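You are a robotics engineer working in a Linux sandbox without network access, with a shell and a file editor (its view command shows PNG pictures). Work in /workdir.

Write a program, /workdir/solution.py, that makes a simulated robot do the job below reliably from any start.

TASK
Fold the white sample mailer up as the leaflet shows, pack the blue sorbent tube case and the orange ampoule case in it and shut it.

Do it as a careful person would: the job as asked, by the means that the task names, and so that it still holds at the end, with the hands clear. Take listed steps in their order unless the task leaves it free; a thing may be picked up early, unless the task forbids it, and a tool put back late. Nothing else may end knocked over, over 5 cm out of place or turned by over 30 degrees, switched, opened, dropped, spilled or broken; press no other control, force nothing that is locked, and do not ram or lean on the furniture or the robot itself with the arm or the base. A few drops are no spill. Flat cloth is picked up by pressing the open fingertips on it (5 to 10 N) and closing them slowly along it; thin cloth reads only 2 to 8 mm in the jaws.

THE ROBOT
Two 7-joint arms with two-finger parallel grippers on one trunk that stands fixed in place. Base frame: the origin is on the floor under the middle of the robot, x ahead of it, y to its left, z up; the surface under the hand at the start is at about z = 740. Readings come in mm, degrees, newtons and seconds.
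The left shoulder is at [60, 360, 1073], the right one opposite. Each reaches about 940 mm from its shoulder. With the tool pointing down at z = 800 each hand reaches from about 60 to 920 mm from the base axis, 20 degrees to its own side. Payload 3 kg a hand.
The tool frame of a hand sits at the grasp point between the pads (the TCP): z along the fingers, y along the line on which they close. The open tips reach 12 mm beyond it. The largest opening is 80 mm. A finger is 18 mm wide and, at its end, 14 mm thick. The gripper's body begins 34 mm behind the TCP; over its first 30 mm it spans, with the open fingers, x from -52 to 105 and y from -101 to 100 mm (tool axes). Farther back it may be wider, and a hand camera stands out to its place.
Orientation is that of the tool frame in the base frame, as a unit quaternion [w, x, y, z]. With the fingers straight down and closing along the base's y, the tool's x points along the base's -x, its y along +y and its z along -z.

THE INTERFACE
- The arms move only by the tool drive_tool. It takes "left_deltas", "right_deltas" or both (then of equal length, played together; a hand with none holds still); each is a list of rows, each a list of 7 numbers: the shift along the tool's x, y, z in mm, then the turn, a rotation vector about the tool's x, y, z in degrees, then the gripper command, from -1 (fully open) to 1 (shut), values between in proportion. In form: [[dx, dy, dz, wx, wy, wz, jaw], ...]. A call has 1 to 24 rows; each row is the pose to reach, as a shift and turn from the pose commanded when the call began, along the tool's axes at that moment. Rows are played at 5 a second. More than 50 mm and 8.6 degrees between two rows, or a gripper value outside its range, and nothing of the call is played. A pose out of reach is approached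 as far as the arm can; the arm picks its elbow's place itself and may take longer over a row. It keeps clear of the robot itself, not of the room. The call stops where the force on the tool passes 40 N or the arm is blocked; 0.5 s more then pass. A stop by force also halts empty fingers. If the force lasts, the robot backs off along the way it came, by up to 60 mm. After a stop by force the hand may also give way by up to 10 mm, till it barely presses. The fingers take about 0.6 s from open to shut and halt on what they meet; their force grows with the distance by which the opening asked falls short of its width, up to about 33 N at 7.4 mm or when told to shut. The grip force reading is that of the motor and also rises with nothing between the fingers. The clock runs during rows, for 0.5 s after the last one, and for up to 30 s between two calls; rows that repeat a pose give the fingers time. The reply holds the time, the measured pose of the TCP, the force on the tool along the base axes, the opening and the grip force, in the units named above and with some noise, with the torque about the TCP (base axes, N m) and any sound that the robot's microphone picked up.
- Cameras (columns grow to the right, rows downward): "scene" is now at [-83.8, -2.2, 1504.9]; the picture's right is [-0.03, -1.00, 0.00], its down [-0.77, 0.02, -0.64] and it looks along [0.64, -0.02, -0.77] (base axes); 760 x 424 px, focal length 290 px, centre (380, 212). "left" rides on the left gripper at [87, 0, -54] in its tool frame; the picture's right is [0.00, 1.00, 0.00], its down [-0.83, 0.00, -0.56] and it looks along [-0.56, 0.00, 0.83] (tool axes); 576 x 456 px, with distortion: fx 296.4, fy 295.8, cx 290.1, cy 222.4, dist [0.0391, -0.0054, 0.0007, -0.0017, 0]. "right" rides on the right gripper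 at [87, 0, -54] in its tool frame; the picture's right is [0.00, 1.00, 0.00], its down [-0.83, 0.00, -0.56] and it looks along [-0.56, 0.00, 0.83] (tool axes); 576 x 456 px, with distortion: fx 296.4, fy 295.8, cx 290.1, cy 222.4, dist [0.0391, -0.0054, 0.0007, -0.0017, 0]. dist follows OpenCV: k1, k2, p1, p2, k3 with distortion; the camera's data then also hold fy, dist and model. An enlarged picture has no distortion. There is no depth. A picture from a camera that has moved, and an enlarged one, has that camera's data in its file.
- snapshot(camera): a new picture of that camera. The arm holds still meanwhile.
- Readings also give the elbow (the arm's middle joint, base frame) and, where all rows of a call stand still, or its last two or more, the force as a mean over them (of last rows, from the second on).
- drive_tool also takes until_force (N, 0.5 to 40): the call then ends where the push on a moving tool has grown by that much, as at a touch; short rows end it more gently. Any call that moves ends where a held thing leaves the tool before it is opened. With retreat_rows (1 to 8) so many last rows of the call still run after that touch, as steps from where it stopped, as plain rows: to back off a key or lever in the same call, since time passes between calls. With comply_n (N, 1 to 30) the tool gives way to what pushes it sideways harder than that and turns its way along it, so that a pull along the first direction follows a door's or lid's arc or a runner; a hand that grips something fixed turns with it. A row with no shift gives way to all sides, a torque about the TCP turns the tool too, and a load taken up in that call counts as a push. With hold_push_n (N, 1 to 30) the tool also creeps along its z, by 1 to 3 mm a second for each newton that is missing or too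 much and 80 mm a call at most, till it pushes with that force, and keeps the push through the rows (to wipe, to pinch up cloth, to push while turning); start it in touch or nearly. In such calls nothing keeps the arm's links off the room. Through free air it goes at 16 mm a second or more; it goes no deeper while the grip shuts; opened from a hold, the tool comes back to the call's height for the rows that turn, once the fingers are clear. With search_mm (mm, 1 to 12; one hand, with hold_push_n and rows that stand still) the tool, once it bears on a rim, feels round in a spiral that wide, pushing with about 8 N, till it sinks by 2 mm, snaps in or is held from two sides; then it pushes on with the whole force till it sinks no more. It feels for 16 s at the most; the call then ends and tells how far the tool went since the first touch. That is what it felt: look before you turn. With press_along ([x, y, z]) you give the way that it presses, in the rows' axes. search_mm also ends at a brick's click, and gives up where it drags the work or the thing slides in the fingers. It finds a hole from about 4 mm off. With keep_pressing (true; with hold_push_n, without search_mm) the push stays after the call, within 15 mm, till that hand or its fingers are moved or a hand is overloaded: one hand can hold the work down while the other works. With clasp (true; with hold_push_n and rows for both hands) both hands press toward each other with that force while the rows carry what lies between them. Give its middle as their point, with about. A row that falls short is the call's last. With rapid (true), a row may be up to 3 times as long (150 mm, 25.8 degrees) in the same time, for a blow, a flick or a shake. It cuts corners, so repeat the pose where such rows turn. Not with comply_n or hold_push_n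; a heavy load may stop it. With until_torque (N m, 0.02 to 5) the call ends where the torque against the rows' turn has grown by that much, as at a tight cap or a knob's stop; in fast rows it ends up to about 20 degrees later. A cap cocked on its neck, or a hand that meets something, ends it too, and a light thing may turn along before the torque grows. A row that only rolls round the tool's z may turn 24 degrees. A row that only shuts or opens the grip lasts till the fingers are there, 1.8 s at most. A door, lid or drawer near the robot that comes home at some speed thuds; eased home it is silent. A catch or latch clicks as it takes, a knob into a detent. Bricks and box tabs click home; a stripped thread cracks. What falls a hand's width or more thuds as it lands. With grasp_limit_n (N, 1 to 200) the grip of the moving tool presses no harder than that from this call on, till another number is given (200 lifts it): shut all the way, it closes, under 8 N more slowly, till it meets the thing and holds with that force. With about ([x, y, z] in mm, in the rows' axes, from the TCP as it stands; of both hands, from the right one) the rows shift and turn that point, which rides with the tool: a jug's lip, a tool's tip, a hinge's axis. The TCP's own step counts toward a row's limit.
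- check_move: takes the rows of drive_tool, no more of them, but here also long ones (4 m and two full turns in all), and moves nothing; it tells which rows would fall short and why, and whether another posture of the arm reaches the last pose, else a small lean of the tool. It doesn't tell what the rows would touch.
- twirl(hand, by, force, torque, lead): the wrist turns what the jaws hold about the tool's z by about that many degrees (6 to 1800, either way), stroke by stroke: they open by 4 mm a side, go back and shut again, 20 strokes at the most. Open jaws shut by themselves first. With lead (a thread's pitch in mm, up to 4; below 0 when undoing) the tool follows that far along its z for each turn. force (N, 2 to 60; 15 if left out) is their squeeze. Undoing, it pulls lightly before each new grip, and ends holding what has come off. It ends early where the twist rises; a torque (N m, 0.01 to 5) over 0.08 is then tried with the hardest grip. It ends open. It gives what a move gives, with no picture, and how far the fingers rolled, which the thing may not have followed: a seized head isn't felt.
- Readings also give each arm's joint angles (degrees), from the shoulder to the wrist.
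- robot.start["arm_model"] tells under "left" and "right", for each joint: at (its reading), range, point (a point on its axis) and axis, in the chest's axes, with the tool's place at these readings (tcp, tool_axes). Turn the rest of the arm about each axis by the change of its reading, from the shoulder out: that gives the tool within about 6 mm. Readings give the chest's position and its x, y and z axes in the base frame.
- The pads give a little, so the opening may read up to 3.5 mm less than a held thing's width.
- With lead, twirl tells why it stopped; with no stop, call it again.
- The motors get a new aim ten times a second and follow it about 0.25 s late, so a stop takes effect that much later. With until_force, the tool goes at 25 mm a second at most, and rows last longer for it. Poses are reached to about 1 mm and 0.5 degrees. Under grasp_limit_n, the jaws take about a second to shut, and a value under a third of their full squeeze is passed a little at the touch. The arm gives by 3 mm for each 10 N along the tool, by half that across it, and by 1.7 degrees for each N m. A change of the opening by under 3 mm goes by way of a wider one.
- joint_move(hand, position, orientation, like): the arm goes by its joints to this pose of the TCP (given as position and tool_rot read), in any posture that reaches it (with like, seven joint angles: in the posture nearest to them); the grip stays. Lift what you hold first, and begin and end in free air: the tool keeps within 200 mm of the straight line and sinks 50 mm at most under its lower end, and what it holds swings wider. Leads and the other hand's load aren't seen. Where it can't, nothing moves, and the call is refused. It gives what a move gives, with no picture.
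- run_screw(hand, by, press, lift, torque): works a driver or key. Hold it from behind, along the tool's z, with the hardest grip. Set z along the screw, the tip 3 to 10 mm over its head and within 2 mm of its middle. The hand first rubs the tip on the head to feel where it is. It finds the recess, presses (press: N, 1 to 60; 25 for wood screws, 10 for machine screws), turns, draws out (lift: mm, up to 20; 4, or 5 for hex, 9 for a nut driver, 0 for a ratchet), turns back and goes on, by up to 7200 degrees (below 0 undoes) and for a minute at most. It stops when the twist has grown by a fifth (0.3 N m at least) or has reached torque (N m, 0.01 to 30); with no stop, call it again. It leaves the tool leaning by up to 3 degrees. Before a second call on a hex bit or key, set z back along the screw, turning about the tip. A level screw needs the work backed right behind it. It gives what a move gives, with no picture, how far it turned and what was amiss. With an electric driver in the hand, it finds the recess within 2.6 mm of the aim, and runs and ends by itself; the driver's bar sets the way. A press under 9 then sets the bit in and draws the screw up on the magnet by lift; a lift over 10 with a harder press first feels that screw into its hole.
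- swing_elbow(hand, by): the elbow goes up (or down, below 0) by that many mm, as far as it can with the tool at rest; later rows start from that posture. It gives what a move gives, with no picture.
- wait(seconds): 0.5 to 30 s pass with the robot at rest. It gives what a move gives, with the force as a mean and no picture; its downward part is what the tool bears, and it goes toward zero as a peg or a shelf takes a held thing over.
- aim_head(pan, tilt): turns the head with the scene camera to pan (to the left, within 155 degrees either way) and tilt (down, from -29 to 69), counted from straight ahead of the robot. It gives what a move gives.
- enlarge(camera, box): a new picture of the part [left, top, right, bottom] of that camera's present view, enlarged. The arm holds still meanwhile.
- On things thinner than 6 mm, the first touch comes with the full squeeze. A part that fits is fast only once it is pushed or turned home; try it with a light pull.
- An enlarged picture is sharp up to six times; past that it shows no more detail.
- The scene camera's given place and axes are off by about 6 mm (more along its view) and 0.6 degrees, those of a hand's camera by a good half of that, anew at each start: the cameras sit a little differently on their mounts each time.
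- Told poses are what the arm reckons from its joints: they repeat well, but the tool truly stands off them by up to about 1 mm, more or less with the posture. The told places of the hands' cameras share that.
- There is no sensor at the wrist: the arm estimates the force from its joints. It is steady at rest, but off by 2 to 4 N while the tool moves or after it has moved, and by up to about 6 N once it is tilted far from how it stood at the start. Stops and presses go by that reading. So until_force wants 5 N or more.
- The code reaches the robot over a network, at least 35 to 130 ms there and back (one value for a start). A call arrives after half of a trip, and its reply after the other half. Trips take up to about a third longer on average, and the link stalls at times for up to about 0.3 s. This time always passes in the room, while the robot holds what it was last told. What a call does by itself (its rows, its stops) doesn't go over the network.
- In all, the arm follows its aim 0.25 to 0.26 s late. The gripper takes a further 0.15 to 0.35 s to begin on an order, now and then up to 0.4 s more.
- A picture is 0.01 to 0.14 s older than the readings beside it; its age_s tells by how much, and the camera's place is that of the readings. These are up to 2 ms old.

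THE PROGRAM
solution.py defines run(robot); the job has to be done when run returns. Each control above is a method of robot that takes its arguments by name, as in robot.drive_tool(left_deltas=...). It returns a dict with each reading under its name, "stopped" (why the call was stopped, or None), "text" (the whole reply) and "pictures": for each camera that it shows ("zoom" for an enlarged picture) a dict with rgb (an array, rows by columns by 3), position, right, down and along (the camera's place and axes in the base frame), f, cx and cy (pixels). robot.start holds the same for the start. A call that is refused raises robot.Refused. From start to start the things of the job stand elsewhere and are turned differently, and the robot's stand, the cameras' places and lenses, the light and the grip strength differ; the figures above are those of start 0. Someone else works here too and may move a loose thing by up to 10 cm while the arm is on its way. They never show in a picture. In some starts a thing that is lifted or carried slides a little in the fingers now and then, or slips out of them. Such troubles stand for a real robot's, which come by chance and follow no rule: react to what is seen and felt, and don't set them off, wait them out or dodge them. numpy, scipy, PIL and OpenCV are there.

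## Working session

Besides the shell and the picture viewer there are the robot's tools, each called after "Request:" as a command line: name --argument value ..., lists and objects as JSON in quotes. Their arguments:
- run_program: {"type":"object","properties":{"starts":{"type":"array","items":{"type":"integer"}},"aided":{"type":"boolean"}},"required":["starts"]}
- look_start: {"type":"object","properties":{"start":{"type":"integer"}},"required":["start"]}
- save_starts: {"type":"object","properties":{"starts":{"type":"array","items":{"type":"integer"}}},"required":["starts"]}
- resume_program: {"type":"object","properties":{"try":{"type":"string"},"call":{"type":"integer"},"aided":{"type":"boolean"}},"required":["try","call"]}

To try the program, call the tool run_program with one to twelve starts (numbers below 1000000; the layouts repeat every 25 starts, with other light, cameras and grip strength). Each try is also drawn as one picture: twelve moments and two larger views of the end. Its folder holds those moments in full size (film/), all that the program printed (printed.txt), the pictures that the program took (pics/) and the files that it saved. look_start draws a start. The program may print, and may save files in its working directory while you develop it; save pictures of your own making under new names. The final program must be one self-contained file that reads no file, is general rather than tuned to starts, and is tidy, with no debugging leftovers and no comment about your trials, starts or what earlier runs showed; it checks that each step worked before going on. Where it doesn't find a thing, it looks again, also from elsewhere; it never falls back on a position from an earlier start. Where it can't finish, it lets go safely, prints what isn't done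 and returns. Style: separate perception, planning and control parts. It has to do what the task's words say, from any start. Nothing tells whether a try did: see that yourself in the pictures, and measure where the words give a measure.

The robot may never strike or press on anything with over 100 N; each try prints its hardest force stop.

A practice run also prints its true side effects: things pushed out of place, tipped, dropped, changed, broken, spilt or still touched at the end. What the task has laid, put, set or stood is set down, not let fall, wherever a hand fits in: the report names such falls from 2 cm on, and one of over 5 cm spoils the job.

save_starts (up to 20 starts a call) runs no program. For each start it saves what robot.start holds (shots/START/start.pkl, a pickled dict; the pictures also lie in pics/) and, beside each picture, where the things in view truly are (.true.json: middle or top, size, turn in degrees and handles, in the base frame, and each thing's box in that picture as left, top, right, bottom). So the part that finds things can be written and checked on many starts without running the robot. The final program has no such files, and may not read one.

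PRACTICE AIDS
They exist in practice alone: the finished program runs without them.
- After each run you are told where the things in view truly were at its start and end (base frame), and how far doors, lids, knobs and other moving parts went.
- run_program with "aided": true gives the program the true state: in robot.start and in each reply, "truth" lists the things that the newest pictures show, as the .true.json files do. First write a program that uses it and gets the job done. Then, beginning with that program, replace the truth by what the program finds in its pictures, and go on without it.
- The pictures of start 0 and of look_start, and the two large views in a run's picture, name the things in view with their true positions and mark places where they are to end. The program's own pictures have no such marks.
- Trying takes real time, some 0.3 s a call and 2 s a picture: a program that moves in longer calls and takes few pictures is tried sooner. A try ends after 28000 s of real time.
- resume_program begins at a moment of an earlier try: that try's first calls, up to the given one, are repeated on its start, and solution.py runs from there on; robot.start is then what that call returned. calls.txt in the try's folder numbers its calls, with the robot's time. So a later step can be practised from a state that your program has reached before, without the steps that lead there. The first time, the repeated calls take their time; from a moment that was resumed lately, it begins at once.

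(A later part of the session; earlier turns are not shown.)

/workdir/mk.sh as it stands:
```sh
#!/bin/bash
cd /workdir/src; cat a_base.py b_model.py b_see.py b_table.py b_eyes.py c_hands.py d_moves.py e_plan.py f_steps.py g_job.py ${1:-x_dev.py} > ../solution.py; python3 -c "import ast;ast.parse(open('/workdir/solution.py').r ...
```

```bash
cd /workdir; cat src/b_see.py src/b_table.py src/b_eyes.py; ls dev runs | head -120
```

```text
# ---------------------------------------------------------------- perception

class View:
    """An undistorted picture with its camera; `offset` is how that really sits on its mount (mm, degrees)."""

    def __init__(self, picture, offset):
        self.picture, self.offset = picture, offset
        self.rgb = np.asarray(picture['rgb'], np.float32)
        smooth = cv2.GaussianBlur(self.rgb, (0, 0), 1.0) + 4.0
        self.hue = np.log(smooth[..., 2] / smooth[..., 0])
        self.red = cv2.GaussianBlur(self.rgb[..., 0], (0, 0), 0.7)
        hues = self.hue[(self.hue > -0.35) & (self.hue < 1.0) & (smooth[..., 2] > 60)]
        card, table = 0.0, 0.55
        for _ in range(5):
            low = hues < (card + table) / 2
            if 100 < low.sum() < len(hues) - 100:
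                card, table = np.median(hues[low]), np.median(hues[~low])
        self.blue = (self.hue - card) / (table - card)
        self.table_red = np.median(self.red[np.abs(self.blue - 1) < 0.4])
        self.table = ((self.blue > 0.45) & (self.blue < 2.0)).astype(np.float32)
        glare = (self.blue > 0.15) & (self.blue < 1.0) & (smooth[..., 2] > 0.9 * np.median(smooth[self.table > 0, 2]))
        self.bare = np.maximum(self.table, glare)
        self.card = ((np.abs(self.blue + 0.05) < 0.5) & (self.red > 0.9 * self.table_red)).astype(np.float32)

    def camera(self, offset=None):
        offset = self.offset if offset is None else offset
        axes = np.array([self.picture[name] for name in ('right', 'down', 'along')], float).T
        return self.picture['position'] + axes @ offset[:3], axes @ turn(offset[3:], 1.0)

    def pixels(self, points, offset=None):
        eye, axes = self.camera(offset)
        seen = (points - eye) @ axes
        return seen[..., :2] / np.maximum(seen[..., 2:], 1.0) * self.picture['f'] + (self.picture['cx'], self.picture['cy'])

    def ground(self, pixels, height):
        eye, axes = self.camera()
        rays = np.c_[(pixels - vec(self.picture['cx'], self.picture['cy'])) / self.picture['f'], np.ones(len(pixels))] @ axes.T
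        return eye + rays * ((height - eye[2]) / rays[:, 2:])

    @staticmethod
    def sample(image, pixels):
        return ndimage.map_coordinates(image, np.moveaxis(pixels[..., ::-1], -1, 0), order=1)

    def cover(self, shape, box):
        """The part of the picture that the mailer takes up."""
        mask = np.zeros(self.red.shape, np.uint8)
        for corners in shape.corners.values():
            cv2.fillPoly(mask, [np.int32(self.pixels(box.world(corners)) * 16)], 1, shift=4)
        return mask.astype(np.float32)

    def outline(self, shape, box):
        """Points of the rigid panels that should stand out against the table, with their normals in the picture."""
        eye, cover, points, normals = box.local(self.camera()[0]), self.cover(shape, box), [], []
        for name in shape.rigid():
            rim, outward = shape.rim(name)
            facing = shape.normal[name] * np.sign(shape.normal[name] @ (eye - rim[0]))
            rim = rim + facing * CARD / 2
            at = self.pixels(box.world(rim))
            along = self.pixels(box.world(rim + np.cross(outward, facing))) - at
            normal = along[:, ::-1] * (1, -1) / np.linalg.norm(along, axis=1, keepdims=True)
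            normal *= np.sign(np.sum(normal * (self.pixels(box.world(rim + outward)) - at), 1, keepdims=True))
            free = sum(self.sample(cover, at + normal * step) for step in (4, 8)) == 0
            points.append(rim[free])
            normals.append(normal[free])
        return np.vstack(points), np.vstack(normals)

    def edges(self, shape, box, span):
        """Where those points are met as a step from card to table, at most `span` pixels from where expected."""
        points, normals = self.outline(shape, box)
        at, steps = self.pixels(box.world(points)), np.arange(-span - 1, span + 1.1, 0.5)
        red = self.sample(self.red, at[:, None] + normals[:, None] * steps[:, None])
        fall = np.maximum(red[:, :-2] - red[:, 2:], 0)
        for k, step in enumerate(steps[1:-1]):
            fall[:, k] *= (self.sample(self.card, at + normals * (step - 4)) > 0.5)
            fall[:, k] *= (self.sample(self.table, at + normals * (step + 6)) > 0.5)
        near = np.abs(steps[1:-1] - steps[1:-1][fall.argmax(1), None]) <= 1.5
        weight = fall ** 2 * near
        found = fall.max(1) > 0.05 * self.table_red
        shift = (weight @ steps[1:-1])[found] / weight.sum(1)[found]
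        return points[found], normals[found], at[found] + normals[found] * shift[:, None]

    def agreement(self, shape, box):
        """The share of the outline that is seen where it should be."""
        return len(self.edges(shape, box, 1.5)[0]) / max(1, len(self.outline(shape, box)[0]))


def search_mailer(view, shape, guess, shift, swing):
    """The place within `shift` mm and `swing` degrees of a guess at which card and table match the picture best."""
    inner = np.vstack([shape.inside(name) for name in shape.rigid()])[::2]
    outer = []
    for name in shape.rigid():
        rim, outward = shape.rim(name, 14.0)
        outer.append((rim + 12 * outward) * (1, 1, 0))
    outer = np.vstack(outer)
    outer = outer[view.sample(ndimage.maximum_filter(view.cover(shape, guess), 5), view.pixels(guess.world(outer))) == 0]
    points = np.vstack([inner, outer])
    weights = np.r_[np.full(len(inner), 1 / len(inner)), np.full(len(outer), -1 / len(outer))]
    image = cv2.GaussianBlur(view.card - view.table, (0, 0), 2.0)
    for step, angle in ((16.0, 6.0), (4.0, 1.5), (1.0, 0.5)):
        line = np.arange(-np.ceil(shift / step), np.ceil(shift / step) + 1) * step
        places = guess.o + np.stack(np.meshgrid(line, line, [0.0]), -1).reshape(-1, 3)
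        best = []
        for yaw in guess.yaw + np.arange(-np.ceil(swing / angle), np.ceil(swing / angle) + 1) * angle:
            scores = view.sample(image, view.pixels(places[:, None] + points @ turn(Z, yaw).T)) @ weights
            best.append((scores.max(), *places[scores.argmax(), :2], yaw))
        guess, shift, swing = Frame(*max(best)[1:]), step, angle
    return guess


def fit_mailer(view, shape, box):
    """Draws a near guess onto the edges in the picture."""
    for span in (5.0, 3.0, 2.0):
        points, normals, met = view.edges(shape, box, span)

        def misses(change):
            return np.r_[np.sum((view.pixels(box.moved(*change[:2], 0, change[2]).world(points)) - met) * normals, 1),
                         change * (0.2, 0.2, 0.4)]
        change = least_squares(misses, np.zeros(3), loss='cauchy', f_scale=0.7).x
        box = box.moved(*change[:2], 0, change[2])
    return box


def fit_cameras(scene, hand_views, box):
    """How the scene camera sits on its mount, and where the flat blank lies, from views taken all round it."""
    flat, views = Shape(), [scene, *hand_views]
    places = [box] + [search_mailer(view, flat, box, 32, 6) for view in hand_views]
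    matches = [view.edges(flat, fit_mailer(view, flat, place), 2.0) for view, place in zip(views, places)]
    spread = np.r_[[6.0] * 3, [0.6] * 3, [3.5] * 3, [0.35] * 3]

    def misses(guess):
        place, offsets = Frame(*guess[:3]), [guess[3:9]] + [guess[9:]] * len(hand_views)
        return np.concatenate([np.sum((view.pixels(place.world(points), offset) - met) * normals, 1)
                               for view, (points, normals, met), offset in zip(views, matches, offsets)]
                              + [guess[3:] / spread])
    guess = least_squares(misses, np.r_[box.o[:2], box.yaw, np.zeros(12)], loss='soft_l1', f_scale=1.0).x
    return Frame(*guess[:3]), guess[3:9], guess[9:]


class Bench:
    """A map of the table: how far each spot is from the tray, from taller things and inside the table's edge."""
    CELL, CORNER = 5.0, vec(150, -950)

    def __init__(self):
        x, y = np.mgrid[:220, :330] * self.CELL + self.CORNER[:, None, None]
        self.spots = np.stack([x, y, np.full_like(x, TABLE)], -1)
        self.things = np.zeros(x.shape, bool)
        self.top, self.maps = None, {}

    def update(self, view, shape, box, cases):
        pixels = view.pixels(self.spots)
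        bare = ndimage.binary_opening(view.sample(view.bare, pixels) > 0.5, iterations=2)
        covered = view.sample(ndimage.maximum_filter(view.cover(shape, box), 11), pixels) > 0.5
        if self.top is None:
            self.top = self._table_top(bare)
        self.things = np.where(covered, self.things, ~bare & ndimage.binary_erosion(self.top, iterations=8))
        self.measure(cases)

    @staticmethod
    def _table_top(bare):
        rows, columns = bare[bare.sum(1) > 80], bare[:, bare.sum(0) > 30]
        front, right, left = (int(np.median(part.argmax(1))) for part in (columns.T, rows, rows[:, ::-1]))
        top = np.zeros_like(bare)
        top[front:, right:top.shape[1] - left] = True
        return top

    def measure(self, cases):
        things = ndimage.binary_opening(self.things, iterations=2)
        tray = np.zeros_like(things)
        for case in cases:
            tray |= np.linalg.norm(self.spots - case.o, axis=-1) < 125
        self.maps = {'tray': self._depth(~(things & tray)), 'tall': self._depth(~(things & ~tray)),
                     'edge': self._depth(self.top) - 15.0}

    def _depth(self, region):
        region = region.copy()
        region[0, 0] = False
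        return self.CELL * (ndimage.distance_transform_edt(region) - ndimage.distance_transform_edt(~region))

    def room(self, kind, points, places):
        """The least room that points of the mailer's frame have, for each of its places (x, y, yaw)."""
        turned = np.exp(1j * np.radians(places[..., 2:])) * (points[:, 0] + 1j * points[:, 1])
        cells = [np.clip(np.rint((places[..., k, None] + part - self.CORNER[k]) / self.CELL), 0, size - 1).astype(int)
                 for k, (part, size) in enumerate(zip((turned.real, turned.imag), self.top.shape))]
        return self.maps[kind][cells[0], cells[1]].min(-1)


CASES = {'blue': (112.0, 46.0), 'orange': (90.0, 44.0)}
CASE_HEIGHT = 16.0


class Eyes:
    """Takes the pictures and reads the places of the things from them."""

    def __init__(self, robot, hands):
        self.robot, self.hands = robot, hands
        self.offsets = {camera: np.zeros(6) for camera in ('scene', *HANDS)}
        robot.aim_head(pan=-8, tilt=48)
        self.whole = View(robot.snapshot(camera='scene')['pictures']['scene'], self.offsets['scene'])

    def enlarge(self, camera, box):
        return View(self.robot.enlarge(camera=camera, box=[int(side) for side in box])['pictures']['zoom'],
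                    self.offsets[camera])

    def zoom(self, points):
        pixels, last = self.whole.pixels(np.asarray(points, float)), np.array(self.whole.red.shape[::-1]) - 1
        return self.enlarge('scene', [*np.clip(pixels.min(0), 0, last), *np.clip(pixels.max(0) + 1, 0, last)])

    def overview(self):
        return self.zoom([(x, y, TABLE) for x in (280, 1100) for y in (-680, 420)])

    def close_up(self, shape, box):
        corners = box.world(np.vstack(list(shape.corners.values())))
        return self.zoom(np.vstack([corners + margin for margin in ((40, 40, 0), (-40, -40, 0))]))

    def find_blank(self):
        return search_mailer(self.overview(), Shape(), Frame(620, -200, 0), 260, 180)

    def calibrate(self, box):
        """Finds how the cameras sit on their mounts, from the right hand's views round the flat blank."""
        flat, views, middle = Shape(), [], box.world((0, 50, 0))
        for heading in (150, 235, 320):
            place = middle + vec(60 * cosd(heading), 60 * sind(heading), 250)
            self.hands.travel('right', Pose(place, attitude(heading, -12), 80), 950)
            self.hands.wait(0.5)
            views.append(self.enlarge('right', [0, 0, 576, 456]))
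        self.hands.rest()
        scene = self.close_up(flat, box)
        for _ in range(2):
            box = fit_mailer(scene, flat, search_mailer(scene, flat, box, 16, 6))
            box, self.offsets['scene'][:], self.offsets['right'][:] = fit_cameras(scene, views, box)
        return box

    def mailer(self, shape, box):
        self.view = self.close_up(shape, box)
        return fit_mailer(self.view, shape, search_mailer(self.view, shape, box, 16, 6))

    def case(self, colour, view):
        raise NotImplementedError

    def shows(self, step, box):
        raise NotImplementedError
dev:
arm.py
dry.py
dry2.py
dry_from.py
e1.py
ears.py
geo.py
lay.py
lg.py
lib.py
opt1.py
opt2.py
p1.py
pe.py
pl.py
res.pkl
t1.py
t2.py
t3.py
top.py
tops.py

runs:
003_start0
004_start0
005_start0
006_start0
007_start0
008_start0
009_start0
010_start0
011_start0
012_start0
013_start0
014_start22
015_start0
016_start22
017_start22
018_start22
019_start22
020_start22
021_start10
022_start10
023_start10
024_start0
025_start0
026_start0
027_start0
028_start0
029_start0
030_start0
031_start0
032_start0
033_start0
034_start0
035_start0
036_start0
037_start0
038_start0
039_start0
040_start0
041_start0
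042_start0
043_start11
043_start17
044_start18
044_start26
044_start27
044_start31
044_start38
044_start40
045_start0
```

```bash
cd /workdir; ./mk.sh; nproc
```

```text
2
```

Request:
run_program --starts '[0,1,2,3,6,7,9,11,13,16,21,24]' --aided true

```text
start 0: the program ran to its end; ended at 472 s after 191 calls; force stops 0; side effects: none; picture: runs/046_start0/film.png
truly, at the start (base frame, mm): white sample mailer middle [546.0, -134.0, 741.0], turned -93.0 degrees; blue sorbent tube case middle [584.0, 268.0, 752.0], turned 52.0 degrees; white sample mailer inside top [550.0, -134.0, 743.0], turned -93.0 degrees; orange ampoule case middle [650.0, 215.0, 752.0], turned 52.0 degrees; grey post tray middle [617.0, 242.0, 744.0], turned 52.0 degrees; white sample mailer right back ear middle [621.0, -252.0, 741.0], turned to 0.0 degrees (shut 90.0, open 0.0); white sample mailer right outer wall middle [538.0, -257.0, 741.0], turned to -0.0 degrees (shut 90.0, open 0.0); white sample mailer right wall top middle [536.0, -290.0, 741.0], turned to 0.0 degrees (shut 90.0, open 0.0); white sample mailer right lid wing middle [705.0, -247.0, 741.0], turned to 0.0 degrees (shut 90.0, open 0.0); white sample mailer right inner wall middle [534.0, -322.0, 741.0], turned to 0.0 degrees (shut 90.0, open 0.0); white sample mailer back wall middle [629.0, -139.0, 741.0], turned to -0.0 degrees (shut 90.0, open 0.0); white sample mailer left inner wall middle [557.0, 54.0, 741.0], turned to 0.0 degrees (shut 90.0, open 0.0); white sample mailer right front ear middle [457.0, -242.0, 741.0], turned to -0.0 degrees (shut 90.0, open 0.0); white sample mailer lid middle [711.0, -144.0, 741.0], turned to -0.0 degrees (shut 90.0, open 0.0); white sample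 mailer left wall top middle [555.0, 22.0, 741.0], turned to 0.0 degrees (shut 90.0, open 0.0); white sample mailer front wall middle [462.0, -129.0, 741.0], turned to 0.0 degrees (shut 90.0, open 0.0)
truly, at the end (base frame, mm): white sample mailer middle [602.0, -183.0, 741.0], turned -90.0 degrees; blue sorbent tube case middle [584.0, 268.0, 752.0], turned 52.0 degrees; white sample mailer inside top [606.0, -183.0, 743.0], turned -90.0 degrees; orange ampoule case middle [650.0, 215.0, 752.0], turned 52.0 degrees; white sample mailer right front ear middle [545.0, -297.0, 769.0], turned to -0.7 degrees (shut 90.0, open 0.0); white sample mailer right inner wall middle [603.0, -371.0, 742.0], turned to 0.3 degrees (shut 90.0, open 0.0); grey post tray middle [617.0, 242.0, 744.0], turned 52.0 degrees; white sample mailer right wall top middle [603.0, -339.0, 742.0], turned to -0.3 degrees (shut 90.0, open 0.0); white sample mailer right lid wing middle [693.0, -286.0, 847.0], turned to 0.1 degrees (shut 90.0, open 0.0); white sample mailer right outer wall middle [603.0, -306.0, 742.0], turned to 0.1 degrees (shut 90.0, open 0.0); white sample mailer right back ear middle [672.0, -295.0, 766.0], turned to -14.4 degrees (shut 90.0, open 0.0); white sample mailer front wall middle [545.0, -183.0, 770.0], turned to 82.7 degrees (shut 90.0, open 0.0); white sample mailer tuck flap middle [717.0, -182.0, 921.0], turned to 0.7 degrees (shut 90.0, open 0.0); white sample mailer lid middle [692.0, -182.0, 847.0], turned to 0.3 degrees (shut 90.0, open 0.0)
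truly, parts that move: white sample mailer right back ear turns from 90 (shut) to 0 (open) degrees: 0 at the start, -29.8 to 0.2 on the way, -14.4 at the end; white sample mailer right outer wall turns from 90 (shut) to 0 (open) degrees: -0 at the start, -0.3 to 0.9 on the way, 0.1 at the end; white sample mailer right wall top turns from 90 (shut) to 0 (open) degrees: 0 at the start, -0.6 to 0 on the way, -0.3 at the end; white sample mailer right lid wing turns from 90 (shut) to 0 (open) degrees: 0 at the start, 0 to 0.2 on the way, 0.1 at the end; white sample mailer right inner wall turns from 90 (shut) to 0 (open) degrees: 0 at the start, 0 to 0.7 on the way, 0.3 at the end; white sample mailer back wall turns from 90 (shut) to 0 (open) degrees: -0 at the start, -0 to 148.6 on the way, 71 at the end; white sample mailer left inner wall turns from 90 (shut) to 0 (open) degrees: 0 at the start, 0 to 0.2 on the way, 0.2 at the end; white sample mailer right front ear turns from 90 (shut) to 0 (open) degrees: -0 at the start, -7 to 0.2 on the way, -0.7 at the end
[25] drift [ 7.5  5.  26.4] front wall
left ears: the left arm was stopped: out of reach
left ears: the left arm was stopped: out of reach
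left ears: the left arm was stopped: out of reach
TROUBLE the left ears is not done
real 806

start 1: the program ran to its end; ended at 458 s after 189 calls; force stops 0; side effects: none; picture: runs/046_start1/film.png
truly, at the start (base frame, mm): white sample mailer middle [599.0, -113.0, 741.0], turned -38.0 degrees; blue sorbent tube case middle [733.0, 247.0, 752.0], turned 61.0 degrees; white sample mailer inside top [601.0, -110.0, 743.0], turned -38.0 degrees; orange ampoule case middle [807.0, 207.0, 752.0], turned 61.0 degrees; white sample mailer right outer wall middle [695.0, -190.0, 741.0], turned to -0.0 degrees (shut 90.0, open 0.0); white sample mailer right front ear middle [637.0, -248.0, 741.0], turned to -0.0 degrees (shut 90.0, open 0.0); white sample mailer right wall top middle [721.0, -210.0, 741.0], turned to 0.0 degrees (shut 90.0, open 0.0); white sample mailer front wall middle [547.0, -178.0, 741.0], turned to 0.0 degrees (shut 90.0, open 0.0); white sample mailer right back ear middle [739.0, -120.0, 741.0], turned to 0.0 degrees (shut 90.0, open 0.0); white sample mailer right inner wall middle [746.0, -230.0, 741.0], turned to 0.0 degrees (shut 90.0, open 0.0); white sample mailer back wall middle [651.0, -48.0, 741.0], turned to -0.0 degrees (shut 90.0, open 0.0); white sample mailer left lid wing middle [621.0, 81.0, 741.0], turned to 0.0 degrees (shut 90.0, open 0.0); white sample mailer right lid wing middle [783.0, -48.0, 741.0], turned to 0.0 degrees (shut 90.0, open 0.0); white sample mailer left back ear middle [561.0, 22.0, 741.0], turned to 0.0 degrees (shut 90.0, open 0.0); white sample mailer left front ear middle [459.0, -107.0, 741.0], turned to -0.0 degrees (shut 90.0, open 0.0); white sample mailer left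 outer wall middle [503.0, -37.0, 741.0], turned to -0.0 degrees (shut 90.0, open 0.0)
truly, at the end (base frame, mm): white sample mailer middle [599.0, -182.0, 741.0], turned -90.0 degrees; blue sorbent tube case middle [733.0, 247.0, 752.0], turned 61.0 degrees; white sample mailer inside top [603.0, -182.0, 743.0], turned -90.0 degrees; orange ampoule case middle [807.0, 207.0, 752.0], turned 61.0 degrees; white sample mailer right front ear middle [542.0, -295.0, 769.0], turned to -0.7 degrees (shut 90.0, open 0.0); white sample mailer right inner wall middle [599.0, -370.0, 742.0], turned to 0.4 degrees (shut 90.0, open 0.0); white sample mailer right wall top middle [599.0, -337.0, 742.0], turned to -0.4 degrees (shut 90.0, open 0.0); white sample mailer right lid wing middle [692.0, -285.0, 847.0], turned to 0.1 degrees (shut 90.0, open 0.0); white sample mailer right outer wall middle [599.0, -305.0, 742.0], turned to 0.2 degrees (shut 90.0, open 0.0); white sample mailer right back ear middle [669.0, -294.0, 766.0], turned to -15.4 degrees (shut 90.0, open 0.0); white sample mailer front wall middle [542.0, -182.0, 771.0], turned to 83.1 degrees (shut 90.0, open 0.0); white sample mailer tuck flap middle [719.0, -181.0, 919.0], turned to 0.7 degrees (shut 90.0, open 0.0); white sample mailer lid middle [692.0, -181.0, 846.0], turned to 0.1 degrees (shut 90.0, open 0.0)
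truly, parts that move: white sample mailer right outer wall turns from 90 (shut) to 0 (open) degrees: -0 at the start, -0.2 to 0.5 on the way, 0.2 at the end; white sample mailer right front ear turns from 90 (shut) to 0 (open) degrees: -0 at the start, -8.6 to 0.1 on the way, -0.7 at the end; white sample mailer right wall top turns from 90 (shut) to 0 (open) degrees: 0 at the start, -0.6 to 0 on the way, -0.4 at the end; white sample mailer front wall turns from 90 (shut) to 0 (open) degrees: 0 at the start, 0 to 140.6 on the way, 83.1 at the end; white sample mailer right back ear turns from 90 (shut) to 0 (open) degrees: 0 at the start, -31.8 to 0.2 on the way, -15.4 at the end; white sample mailer right inner wall turns from 90 (shut) to 0 (open) degrees: 0 at the start, 0 to 0.6 on the way, 0.4 at the end; white sample mailer back wall turns from 90 (shut) to 0 (open) degrees: -0 at the start, -0 to 149 on the way, 69.7 at the end; white sample mailer left lid wing turns from 90 (shut) to 0 (open) degrees: 0 at the start, -0.3 to 0.1 on the way, -0.3 at the end
left ears: the left arm was stopped: out of reach
left ears: the left arm was stopped: out of reach
left ears: the left arm was stopped: out of reach
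TROUBLE the left ears is not done
real 796

start 2: the program ran to its end; ended at 468 s after 187 calls; force stops 0; side effects: none; picture: runs/046_start2/film.png
truly, at the start (base frame, mm): white sample mailer middle [743.0, -148.0, 741.0], turned 135.0 degrees; blue sorbent tube case middle [854.0, 158.0, 752.0], turned -109.0 degrees; white sample mailer inside top [740.0, -151.0, 743.0], turned 135.0 degrees; orange ampoule case middle [774.0, 186.0, 752.0], turned -109.0 degrees; white sample mailer right lid wing middle [553.0, -193.0, 741.0], turned to 0.0 degrees (shut 90.0, open 0.0); white sample mailer right back ear middle [605.0, -127.0, 741.0], turned to 0.0 degrees (shut 90.0, open 0.0); white sample mailer tuck flap middle [572.0, -321.0, 741.0], turned to -0.0 degrees (shut 90.0, open 0.0); white sample mailer lid middle [627.0, -266.0, 741.0], turned to -0.0 degrees (shut 90.0, open 0.0); white sample mailer back wall middle [684.0, -208.0, 741.0], turned to -0.0 degrees (shut 90.0, open 0.0); white sample mailer right outer wall middle [656.0, -62.0, 741.0], turned to -0.0 degrees (shut 90.0, open 0.0); white sample mailer right wall top middle [632.0, -38.0, 741.0], turned to 0.0 degrees (shut 90.0, open 0.0); white sample mailer right inner wall middle [609.0, -16.0, 741.0], turned to 0.0 degrees (shut 90.0, open 0.0); white sample mailer left lid wing middle [700.0, -339.0, 741.0], turned to 0.0 degrees (shut 90.0, open 0.0); white sample mailer left back ear middle [766.0, -286.0, 741.0], turned to 0.0 degrees (shut 90.0, open 0.0); grey post tray middle [814.0, 172.0, 744.0], turned -109.0 degrees; white sample mailer right front ear middle [720.0, -10.0, 741.0], turned to -0.0 degrees (shut 90.0, open 0.0)
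truly, at the end (base frame, mm): white sample mailer middle [601.0, -181.0, 741.0], turned -90.0 degrees; blue sorbent tube case middle [854.0, 158.0, 752.0], turned -109.0 degrees; white sample mailer inside top [605.0, -181.0, 743.0], turned -90.0 degrees; orange ampoule case middle [774.0, 186.0, 752.0], turned -109.0 degrees; white sample mailer right front ear middle [543.0, -295.0, 769.0], turned to -0.7 degrees (shut 90.0, open 0.0); white sample mailer right inner wall middle [601.0, -369.0, 742.0], turned to 0.1 degrees (shut 90.0, open 0.0); white sample mailer right wall top middle [601.0, -337.0, 742.0], turned to -0.2 degrees (shut 90.0, open 0.0); white sample mailer right lid wing middle [697.0, -285.0, 845.0], turned to 0.1 degrees (shut 90.0, open 0.0); white sample mailer right outer wall middle [601.0, -304.0, 742.0], turned to 0.1 degrees (shut 90.0, open 0.0); white sample mailer right back ear middle [670.0, -294.0, 765.0], turned to -13.1 degrees (shut 90.0, open 0.0); white sample mailer front wall middle [544.0, -181.0, 771.0], turned to 83.4 degrees (shut 90.0, open 0.0); white sample mailer tuck flap middle [726.0, -181.0, 917.0], turned to 0.7 degrees (shut 90.0, open 0.0); white sample mailer lid middle [697.0, -181.0, 845.0], turned to 0.0 degrees (shut 90.0, open 0.0)
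truly, parts that move: white sample mailer right lid wing turns from 90 (shut) to 0 (open) degrees: 0 at the start, 0 to 0.1 on the way, 0.1 at the end; white sample mailer right back ear turns from 90 (shut) to 0 (open) degrees: 0 at the start, -27.8 to 0.1 on the way, -13.1 at the end; white sample mailer tuck flap turns from 90 (shut) to 0 (open) degrees: -0 at the start, -0 to 3.8 on the way, 0.7 at the end; white sample mailer lid turns from 90 (shut) to 0 (open) degrees: -0 at the start, -0 to 13 on the way, 0 at the end; white sample mailer back wall turns from 90 (shut) to 0 (open) degrees: -0 at the start, -0 to 148.1 on the way, 67.8 at the end; white sample mailer right outer wall turns from 90 (shut) to 0 (open) degrees: -0 at the start, -0.2 to 0.3 on the way, 0.1 at the end; white sample mailer right wall top turns from 90 (shut) to 0 (open) degrees: 0 at the start, -0.3 to 0 on the way, -0.2 at the end; white sample mailer right inner wall turns from 90 (shut) to 0 (open) degrees: 0 at the start, 0 to 0.3 on the way, 0.1 at the end
left ears: the left arm was stopped: out of reach
left ears: the left arm was stopped: out of reach
left ears: the left arm was stopped: out of reach
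TROUBLE the left ears is not done
real 841

start 3: the program ran to its end; ended at 496 s after 205 calls; force stops 2, the hardest at 40 N; side effects: none; picture: runs/046_start3/film.png
truly, at the start (base frame, mm): white sample mailer middle [459.0, -218.0, 741.0], turned -77.0 degrees; blue sorbent tube case middle [623.0, 193.0, 752.0], turned 58.0 degrees; white sample mailer inside top [463.0, -217.0, 743.0], turned -77.0 degrees; orange ampoule case middle [695.0, 149.0, 752.0], turned 58.0 degrees; white sample mailer right outer wall middle [486.0, -337.0, 741.0], turned to -0.0 degrees (shut 90.0, open 0.0); white sample mailer right wall top middle [493.0, -370.0, 741.0], turned to 0.0 degrees (shut 90.0, open 0.0); white sample mailer right inner wall middle [501.0, -401.0, 741.0], turned to 0.0 degrees (shut 90.0, open 0.0); white sample mailer right back ear middle [564.0, -310.0, 741.0], turned to 0.0 degrees (shut 90.0, open 0.0); white sample mailer right front ear middle [404.0, -347.0, 741.0], turned to -0.0 degrees (shut 90.0, open 0.0); grey post tray middle [659.0, 171.0, 744.0], turned 58.0 degrees; white sample mailer right lid wing middle [644.0, -282.0, 741.0], turned to 0.0 degrees (shut 90.0, open 0.0); white sample mailer back wall middle [540.0, -199.0, 741.0], turned to -0.0 degrees (shut 90.0, open 0.0); white sample mailer front wall middle [378.0, -236.0, 741.0], turned to -0.0 degrees (shut 90.0, open 0.0); white sample mailer lid middle [620.0, -181.0, 741.0], turned to -0.0 degrees (shut 90.0, open 0.0); white sample mailer left back ear middle [514.0, -89.0, 741.0], turned to 0.0 degrees (shut 90.0, open 0.0); white sample mailer tuck flap middle [696.0, -164.0, 741.0], turned to -0.0 degrees (shut 90.0, open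 0.0)
truly, at the end (base frame, mm): white sample mailer middle [561.0, -162.0, 741.0], turned -90.0 degrees; blue sorbent tube case middle [623.0, 193.0, 752.0], turned 58.0 degrees; white sample mailer inside top [565.0, -162.0, 743.0], turned -90.0 degrees; orange ampoule case middle [695.0, 149.0, 752.0], turned 58.0 degrees; white sample mailer right front ear middle [504.0, -275.0, 769.0], turned to -0.7 degrees (shut 90.0, open 0.0); white sample mailer right inner wall middle [561.0, -350.0, 742.0], turned to 0.3 degrees (shut 90.0, open 0.0); white sample mailer right lid wing middle [651.0, -265.0, 848.0], turned to 0.1 degrees (shut 90.0, open 0.0); white sample mailer right wall top middle [561.0, -318.0, 742.0], turned to -0.3 degrees (shut 90.0, open 0.0); white sample mailer right outer wall middle [561.0, -285.0, 742.0], turned to 0.2 degrees (shut 90.0, open 0.0); white sample mailer right back ear middle [631.0, -274.0, 766.0], turned to -16.7 degrees (shut 90.0, open 0.0); grey post tray middle [659.0, 171.0, 744.0], turned 58.0 degrees; white sample mailer tuck flap middle [676.0, -162.0, 921.0], turned to 0.7 degrees (shut 90.0, open 0.0); white sample mailer front wall middle [504.0, -162.0, 771.0], turned to 83.3 degrees (shut 90.0, open 0.0); white sample mailer lid middle [651.0, -162.0, 847.0], turned to 0.0 degrees (shut 90.0, open 0.0); white sample mailer left inner wall middle [561.0, 26.0, 742.0], turned to 0.2 degrees (shut 90.0, open 0.0)
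truly, parts that move: white sample mailer right outer wall turns from 90 (shut) to 0 (open) degrees: -0 at the start, -0.2 to 0.3 on the way, 0.2 at the end; white sample mailer right wall top turns from 90 (shut) to 0 (open) degrees: 0 at the start, -0.6 to 0 on the way, -0.3 at the end; white sample mailer right inner wall turns from 90 (shut) to 0 (open) degrees: 0 at the start, 0 to 0.7 on the way, 0.3 at the end; white sample mailer right back ear turns from 90 (shut) to 0 (open) degrees: 0 at the start, -33.7 to 0.1 on the way, -16.7 at the end; white sample mailer right front ear turns from 90 (shut) to 0 (open) degrees: -0 at the start, -9 to -0 on the way, -0.7 at the end; white sample mailer right lid wing turns from 90 (shut) to 0 (open) degrees: 0 at the start, 0 to 0.1 on the way, 0.1 at the end; white sample mailer back wall turns from 90 (shut) to 0 (open) degrees: -0 at the start, -0 to 149.4 on the way, 71.3 at the end; white sample mailer front wall turns from 90 (shut) to 0 (open) degrees: -0 at the start, -0 to 140.7 on the way, 83.3 at the end
front wall: the right arm was stopped: stopped in row 4 (right hand): the force on the tool passed its limit at 40 N (the readings are from after the 
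front wall: the right arm was stopped: stopped in row 17 (right hand): the force on the tool passed its limit at 40 N (the readings are from after the
[35] drift [  5.4  83.  -65.5] front wall
left ears: the left arm was stopped: out of reach
left ears: the left arm was stopped: out of reach
left ears: the left arm was stopped: out of reach
TROUBLE the left ears is not done
real 863

start 6: the program ran to its end; ended at 783 s after 346 calls; force stops 1, the hardest at 40 N; side effects: none; picture: runs/046_start6/film.png
truly, at the start (base frame, mm): white sample mailer middle [611.0, -169.0, 741.0], turned -94.0 degrees; blue sorbent tube case middle [616.0, 188.0, 752.0], turned -2.0 degrees; white sample mailer inside top [615.0, -169.0, 743.0], turned -94.0 degrees; orange ampoule case middle [613.0, 104.0, 752.0], turned -2.0 degrees; grey post tray middle [614.0, 146.0, 744.0], turned -2.0 degrees; white sample mailer left inner wall middle [623.0, 19.0, 741.0], turned to 0.0 degrees (shut 90.0, open 0.0); white sample mailer left wall top middle [621.0, -13.0, 741.0], turned to 0.0 degrees (shut 90.0, open 0.0); white sample mailer left front ear middle [536.0, -50.0, 741.0], turned to -0.0 degrees (shut 90.0, open 0.0); white sample mailer left outer wall middle [619.0, -46.0, 741.0], turned to -0.0 degrees (shut 90.0, open 0.0); white sample mailer right outer wall middle [603.0, -292.0, 741.0], turned to -0.0 degrees (shut 90.0, open 0.0); white sample mailer right wall top middle [600.0, -324.0, 741.0], turned to 0.0 degrees (shut 90.0, open 0.0); white sample mailer right back ear middle [685.0, -288.0, 741.0], turned to 0.0 degrees (shut 90.0, open 0.0); white sample mailer right inner wall middle [598.0, -357.0, 741.0], turned to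 0.0 degrees (shut 90.0, open 0.0); white sample mailer right front ear middle [521.0, -277.0, 741.0], turned to -0.0 degrees (shut 90.0, open 0.0); white sample mailer back wall middle [694.0, -174.0, 741.0], turned to -0.0 degrees (shut 90.0, open 0.0); white sample mailer front wall middle [528.0, -163.0, 741.0], turned to 0.0 degrees (shut 90.0, open 0.0)
truly, at the end (base frame, mm): white sample mailer middle [606.0, -200.0, 741.0], turned -90.0 degrees; blue sorbent tube case middle [610.0, -200.0, 751.0], turned -90.0 degrees; white sample mailer inside top [610.0, -200.0, 743.0], turned -90.0 degrees; orange ampoule case middle [608.0, 181.0, 752.0], turned -7.0 degrees; white sample mailer right wall top middle [606.0, -290.0, 801.0], turned to 88.1 degrees (shut 90.0, open 0.0); white sample mailer right front ear middle [574.0, -290.0, 771.0], turned to 89.4 degrees (shut 90.0, open 0.0); white sample mailer right outer wall middle [606.0, -294.0, 771.0], turned to 89.5 degrees (shut 90.0, open 0.0); white sample mailer right inner wall middle [606.0, -287.0, 772.0], turned to 91.2 degrees (shut 90.0, open 0.0); grey post tray middle [614.0, 146.0, 744.0], turned -2.0 degrees; white sample mailer right lid wing middle [708.0, -279.0, 839.0], turned to 97.0 degrees (shut 90.0, open 0.0); white sample mailer front wall middle [550.0, -200.0, 771.0], turned to 87.8 degrees (shut 90.0, open 0.0)
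truly, parts that move: white sample mailer left inner wall turns from 90 (shut) to 0 (open) degrees: 0 at the start, 0 to 103.6 on the way, 92.3 at the end; white sample mailer left wall top turns from 90 (shut) to 0 (open) degrees: 0 at the start, 0 to 98.7 on the way, 87 at the end; white sample mailer left front ear turns from 90 (shut) to 0 (open) degrees: -0 at the start, -7.9 to 150.2 on the way, 89.4 at the end; white sample mailer left outer wall turns from 90 (shut) to 0 (open) degrees: -0 at the start, -0 to 90.4 on the way, 89.5 at the end; white sample mailer right outer wall turns from 90 (shut) to 0 (open) degrees: -0 at the start, -0.2 to 90.4 on the way, 89.5 at the end; white sample mailer right wall top turns from 90 (shut) to 0 (open) degrees: 0 at the start, -0.4 to 97.1 on the way, 88.1 at the end; white sample mailer right back ear turns from 90 (shut) to 0 (open) degrees: 0 at the start, -33.4 to 147.4 on the way, 89.4 at the end; white sample mailer right inner wall turns from 90 (shut) to 0 (open) degrees: 0 at the start, 0 to 108.3 on the way, 91.2 at the end
front wall: the right arm was stopped: stopped in row 8 (right hand): the force on the tool passed its limit at 40 N (the readings are from after the 
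[27] drift [ 49.1  27.1 -10.6] front wall
packing: the case is not in the fingers
packing: the left arm was stopped: stopped in row 3 (left hand): the force on the tool changed by as much as was asked; the commanded pose now lies on
packing: the left arm was stopped: stopped in row 3 (left hand): the force on the tool changed by as much as was asked; the commanded pose now lies on
TROUBLE the packing is not done
real 1188

start 7: the program ran to its end; ended at 775 s after 342 calls; force stops 1, the hardest at 40 N; side effects: none; picture: runs/046_start7/film.png
truly, at the start (base frame, mm): white sample mailer middle [647.0, -219.0, 741.0], turned -127.0 degrees; blue sorbent tube case middle [854.0, 98.0, 752.0], turned -101.0 degrees; white sample mailer inside top [651.0, -222.0, 743.0], turned -127.0 degrees; orange ampoule case middle [771.0, 114.0, 752.0], turned -101.0 degrees; white sample mailer right inner wall middle [534.0, -369.0, 741.0], turned to 0.0 degrees (shut 90.0, open 0.0); white sample mailer right wall top middle [553.0, -344.0, 741.0], turned to 0.0 degrees (shut 90.0, open 0.0); white sample mailer right front ear middle [513.0, -260.0, 741.0], turned to -0.0 degrees (shut 90.0, open 0.0); white sample mailer right outer wall middle [573.0, -317.0, 741.0], turned to -0.0 degrees (shut 90.0, open 0.0); white sample mailer right back ear middle [644.0, -360.0, 741.0], turned to 0.0 degrees (shut 90.0, open 0.0); white sample mailer front wall middle [581.0, -169.0, 741.0], turned to 0.0 degrees (shut 90.0, open 0.0); white sample mailer back wall middle [714.0, -270.0, 741.0], turned to -0.0 degrees (shut 90.0, open 0.0); grey post tray middle [812.0, 106.0, 744.0], turned -101.0 degrees; white sample mailer right lid wing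 middle [717.0, -402.0, 741.0], turned to 0.0 degrees (shut 90.0, open 0.0); white sample mailer lid middle [779.0, -319.0, 741.0], turned to -0.0 degrees (shut 90.0, open 0.0); white sample mailer left front ear middle [651.0, -79.0, 741.0], turned to -0.0 degrees (shut 90.0, open 0.0); white sample mailer left outer wall middle [722.0, -121.0, 741.0], turned to -0.0 degrees (shut 90.0, open 0.0)
truly, at the end (base frame, mm): white sample mailer middle [603.0, -180.0, 741.0], turned -90.0 degrees; blue sorbent tube case middle [918.0, 86.0, 752.0], turned -102.0 degrees; white sample mailer inside top [607.0, -180.0, 743.0], turned -90.0 degrees; orange ampoule case middle [804.0, 109.0, 752.0], turned -102.0 degrees; white sample mailer right wall top middle [603.0, -270.0, 801.0], turned to 86.9 degrees (shut 90.0, open 0.0); white sample mailer right front ear middle [572.0, -270.0, 771.0], turned to 89.4 degrees (shut 90.0, open 0.0); white sample mailer right outer wall middle [603.0, -273.0, 771.0], turned to 89.5 degrees (shut 90.0, open 0.0); white sample mailer right inner wall middle [603.0, -266.0, 772.0], turned to 92.4 degrees (shut 90.0, open 0.0); white sample mailer right lid wing middle [705.0, -259.0, 839.0], turned to 97.3 degrees (shut 90.0, open 0.0); white sample mailer front wall middle [548.0, -180.0, 771.0], turned to 87.8 degrees (shut 90.0, open 0.0)
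truly, parts that move: white sample mailer right inner wall turns from 90 (shut) to 0 (open) degrees: 0 at the start, 0 to 108.7 on the way, 92.4 at the end; white sample mailer right wall top turns from 90 (shut) to 0 (open) degrees: 0 at the start, -0.4 to 91.9 on the way, 86.9 at the end; white sample mailer right front ear turns from 90 (shut) to 0 (open) degrees: -0 at the start, -7.8 to 151.2 on the way, 89.4 at the end; white sample mailer right outer wall turns from 90 (shut) to 0 (open) degrees: -0 at the start, -0.2 to 90.5 on the way, 89.5 at the end; white sample mailer right back ear turns from 90 (shut) to 0 (open) degrees: 0 at the start, -27.8 to 146 on the way, 89.4 at the end; white sample mailer front wall turns from 90 (shut) to 0 (open) degrees: 0 at the start, 0 to 140.2 on the way, 87.8 at the end; white sample mailer back wall turns from 90 (shut) to 0 (open) degrees: -0 at the start, -0 to 148.1 on the way, 83.8 at the end; white sample mailer right lid wing turns from 90 (shut) to 0 (open) degrees: 0 at the start, -0.3 to 172 on the way, 97.3 at the end
front wall: the right arm was stopped: stopped in row 12 (right hand): the force on the tool passed its limit at 40 N (the readings are from after the
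[28] drift [-104.7  -17.8  -51.1] front wall
packing: the case is not in the fingers
packing: the case is not in the fingers
packing: the case is not in the fingers
TROUBLE the packing is not done
real 1182

start 9: the program ran to its end; ended at 775 s after 348 calls; force stops 3, the hardest at 40 N; side effects: post tray was pushed out of place; sample mailer front is still touched; picture: runs/046_start9/film.png
truly, at the start (base frame, mm): white sample mailer middle [589.0, -195.0, 741.0], turned -106.0 degrees; blue sorbent tube case middle [642.0, 120.0, 752.0], turned -73.0 degrees; white sample mailer inside top [593.0, -196.0, 743.0], turned -106.0 degrees; orange ampoule case middle [561.0, 96.0, 752.0], turned -73.0 degrees; grey post tray middle [602.0, 108.0, 744.0], turned -73.0 degrees; white sample mailer right front ear middle [479.0, -282.0, 741.0], turned to -0.0 degrees (shut 90.0, open 0.0); white sample mailer front wall middle [509.0, -172.0, 741.0], turned to 0.0 degrees (shut 90.0, open 0.0); white sample mailer right outer wall middle [556.0, -313.0, 741.0], turned to -0.0 degrees (shut 90.0, open 0.0); white sample mailer right wall top middle [547.0, -345.0, 741.0], turned to 0.0 degrees (shut 90.0, open 0.0); white sample mailer right inner wall middle [538.0, -376.0, 741.0], turned to 0.0 degrees (shut 90.0, open 0.0); white sample mailer left inner wall middle [639.0, -14.0, 741.0], turned to 0.0 degrees (shut 90.0, open 0.0); white sample mailer left front ear middle [540.0, -63.0, 741.0], turned to -0.0 degrees (shut 90.0, open 0.0); white sample mailer left wall top middle [631.0, -45.0, 741.0], turned to 0.0 degrees (shut 90.0, open 0.0); white sample mailer right back ear middle [637.0, -326.0, 741.0], turned to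 0.0 degrees (shut 90.0, open 0.0); white sample mailer back wall middle [669.0, -217.0, 741.0], turned to -0.0 degrees (shut 90.0, open 0.0); white sample mailer left outer wall middle [622.0, -76.0, 741.0], turned to -0.0 degrees (shut 90.0, open 0.0)
truly, at the end (base frame, mm): white sample mailer middle [679.0, -200.0, 742.0], turned -60.0 degrees; blue sorbent tube case middle [645.0, 175.0, 752.0], turned -88.0 degrees; white sample mailer inside top [683.0, -198.0, 743.0], turned -60.0 degrees; orange ampoule case middle [562.0, 171.0, 752.0], turned -88.0 degrees; white sample mailer right front ear middle [698.0, -294.0, 770.0], turned to 89.4 degrees (shut 90.0, open 0.0); white sample mailer right inner wall middle [723.0, -275.0, 772.0], turned to 91.1 degrees (shut 90.0, open 0.0); white sample mailer right wall top middle [725.0, -278.0, 801.0], turned to 88.2 degrees (shut 90.0, open 0.0); white sample mailer right outer wall middle [726.0, -281.0, 771.0], turned to 89.5 degrees (shut 90.0, open 0.0); white sample mailer front wall middle [632.0, -228.0, 771.0], turned to 87.9 degrees (shut 90.0, open 0.0); white sample mailer left lid wing middle [676.0, -82.0, 854.0], turned to -0.3 degrees (shut 90.0, open 0.0); white sample mailer left front ear middle [606.0, -138.0, 771.0], turned to 88.3 degrees (shut 90.0, open 0.0); white sample mailer right back ear middle [752.0, -262.0, 770.0], turned to 89.5 degrees (shut 90.0, open 0.0); white sample mailer left back ear middle [660.0, -105.0, 770.0], turned to 85.2 degrees (shut 90.0, open 0.0); white sample mailer left outer wall middle [617.0, -94.0, 742.0], turned to 0.5 degrees (shut 90.0, open 0.0); white sample mailer lid middle [729.0, -171.0, 853.0], turned to -0.0 degrees (shut 90.0, open 0.0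); white sample mailer back wall middle [726.0, -172.0, 771.0], turned to 88.3 degrees (shut 90.0, open 0.0)
truly, parts that move: white sample mailer right front ear turns from 90 (shut) to 0 (open) degrees: -0 at the start, -9.2 to 150.9 on the way, 89.4 at the end; white sample mailer front wall turns from 90 (shut) to 0 (open) degrees: 0 at the start, 0 to 140.8 on the way, 87.9 at the end; white sample mailer right outer wall turns from 90 (shut) to 0 (open) degrees: -0 at the start, -0.3 to 90.4 on the way, 89.5 at the end; white sample mailer right wall top turns from 90 (shut) to 0 (open) degrees: 0 at the start, -0.6 to 89.4 on the way, 88.2 at the end; white sample mailer right inner wall turns from 90 (shut) to 0 (open) degrees: 0 at the start, 0 to 107 on the way, 91.1 at the end; white sample mailer left inner wall turns from 90 (shut) to 0 (open) degrees: 0 at the start, 0 to 1.3 on the way, 1.2 at the end; white sample mailer left front ear turns from 90 (shut) to 0 (open) degrees: -0 at the start, -9.2 to 150.2 on the way, 88.3 at the end; white sample mailer left wall top turns from 90 (shut) to 0 (open) degrees: 0 at the start, 0 to 1.5 on the way, 1.1 at the end
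front wall: the right arm was stopped: stopped in row 7 (right hand): the force on the tool passed its limit at 40 N (the readings are from after the 
[27] drift [-35.9  18.1 -16.9] front wall
front wall: the right arm was stopped: stopped in row 6 (right hand): the force on the tool passed its limit at 40 N (the readings are from after the 
[36] drift [-26.9   6.2 -11.7] front wall
back wall: the right arm was stopped: stopped in row 4 (left hand): the force on the tool passed its limit at 40 N (the readings are from after the st
left side wall: the left arm was stopped: out of reach
TROUBLE the left arm was stopped: out of reach
real 1161

start 11: the program ran to its end; ended at 124 s after 67 calls; force stops 2, the hardest at 48 N; side effects: none; picture: runs/046_start11/film.png
truly, at the start (base frame, mm): white sample mailer middle [608.0, -311.0, 741.0], turned -167.0 degrees; blue sorbent tube case middle [604.0, 18.0, 752.0], turned -43.0 degrees; white sample mailer inside top [609.0, -315.0, 743.0], turned -167.0 degrees; orange ampoule case middle [546.0, -43.0, 752.0], turned -43.0 degrees; white sample mailer right inner wall middle [425.0, -354.0, 741.0], turned to -0.0 degrees (shut 90.0, open 0.0); white sample mailer right wall top middle [456.0, -347.0, 741.0], turned to -0.0 degrees (shut 90.0, open 0.0); white sample mailer right outer wall middle [488.0, -339.0, 741.0], turned to -0.0 degrees (shut 90.0, open 0.0); white sample mailer right front ear middle [479.0, -257.0, 741.0], turned to -0.0 degrees (shut 90.0, open 0.0); white sample mailer right back ear middle [517.0, -417.0, 741.0], turned to 0.0 degrees (shut 90.0, open 0.0); grey post tray middle [575.0, -12.0, 744.0], turned -43.0 degrees; white sample mailer front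 wall middle [589.0, -230.0, 741.0], turned to 0.0 degrees (shut 90.0, open 0.0); white sample mailer right lid wing middle [546.0, -496.0, 741.0], turned to 0.0 degrees (shut 90.0, open 0.0); white sample mailer back wall middle [627.0, -392.0, 741.0], turned to -0.0 degrees (shut 90.0, open 0.0); white sample mailer lid middle [646.0, -472.0, 741.0], turned to -0.0 degrees (shut 90.0, open 0.0); white sample mailer left front ear middle [700.0, -205.0, 741.0], turned to -0.0 degrees (shut 90.0, open 0.0); white sample mailer left outer wall middle [728.0, -282.0, 741.0], turned to -0.0 degrees (shut 90.0, open 0.0)
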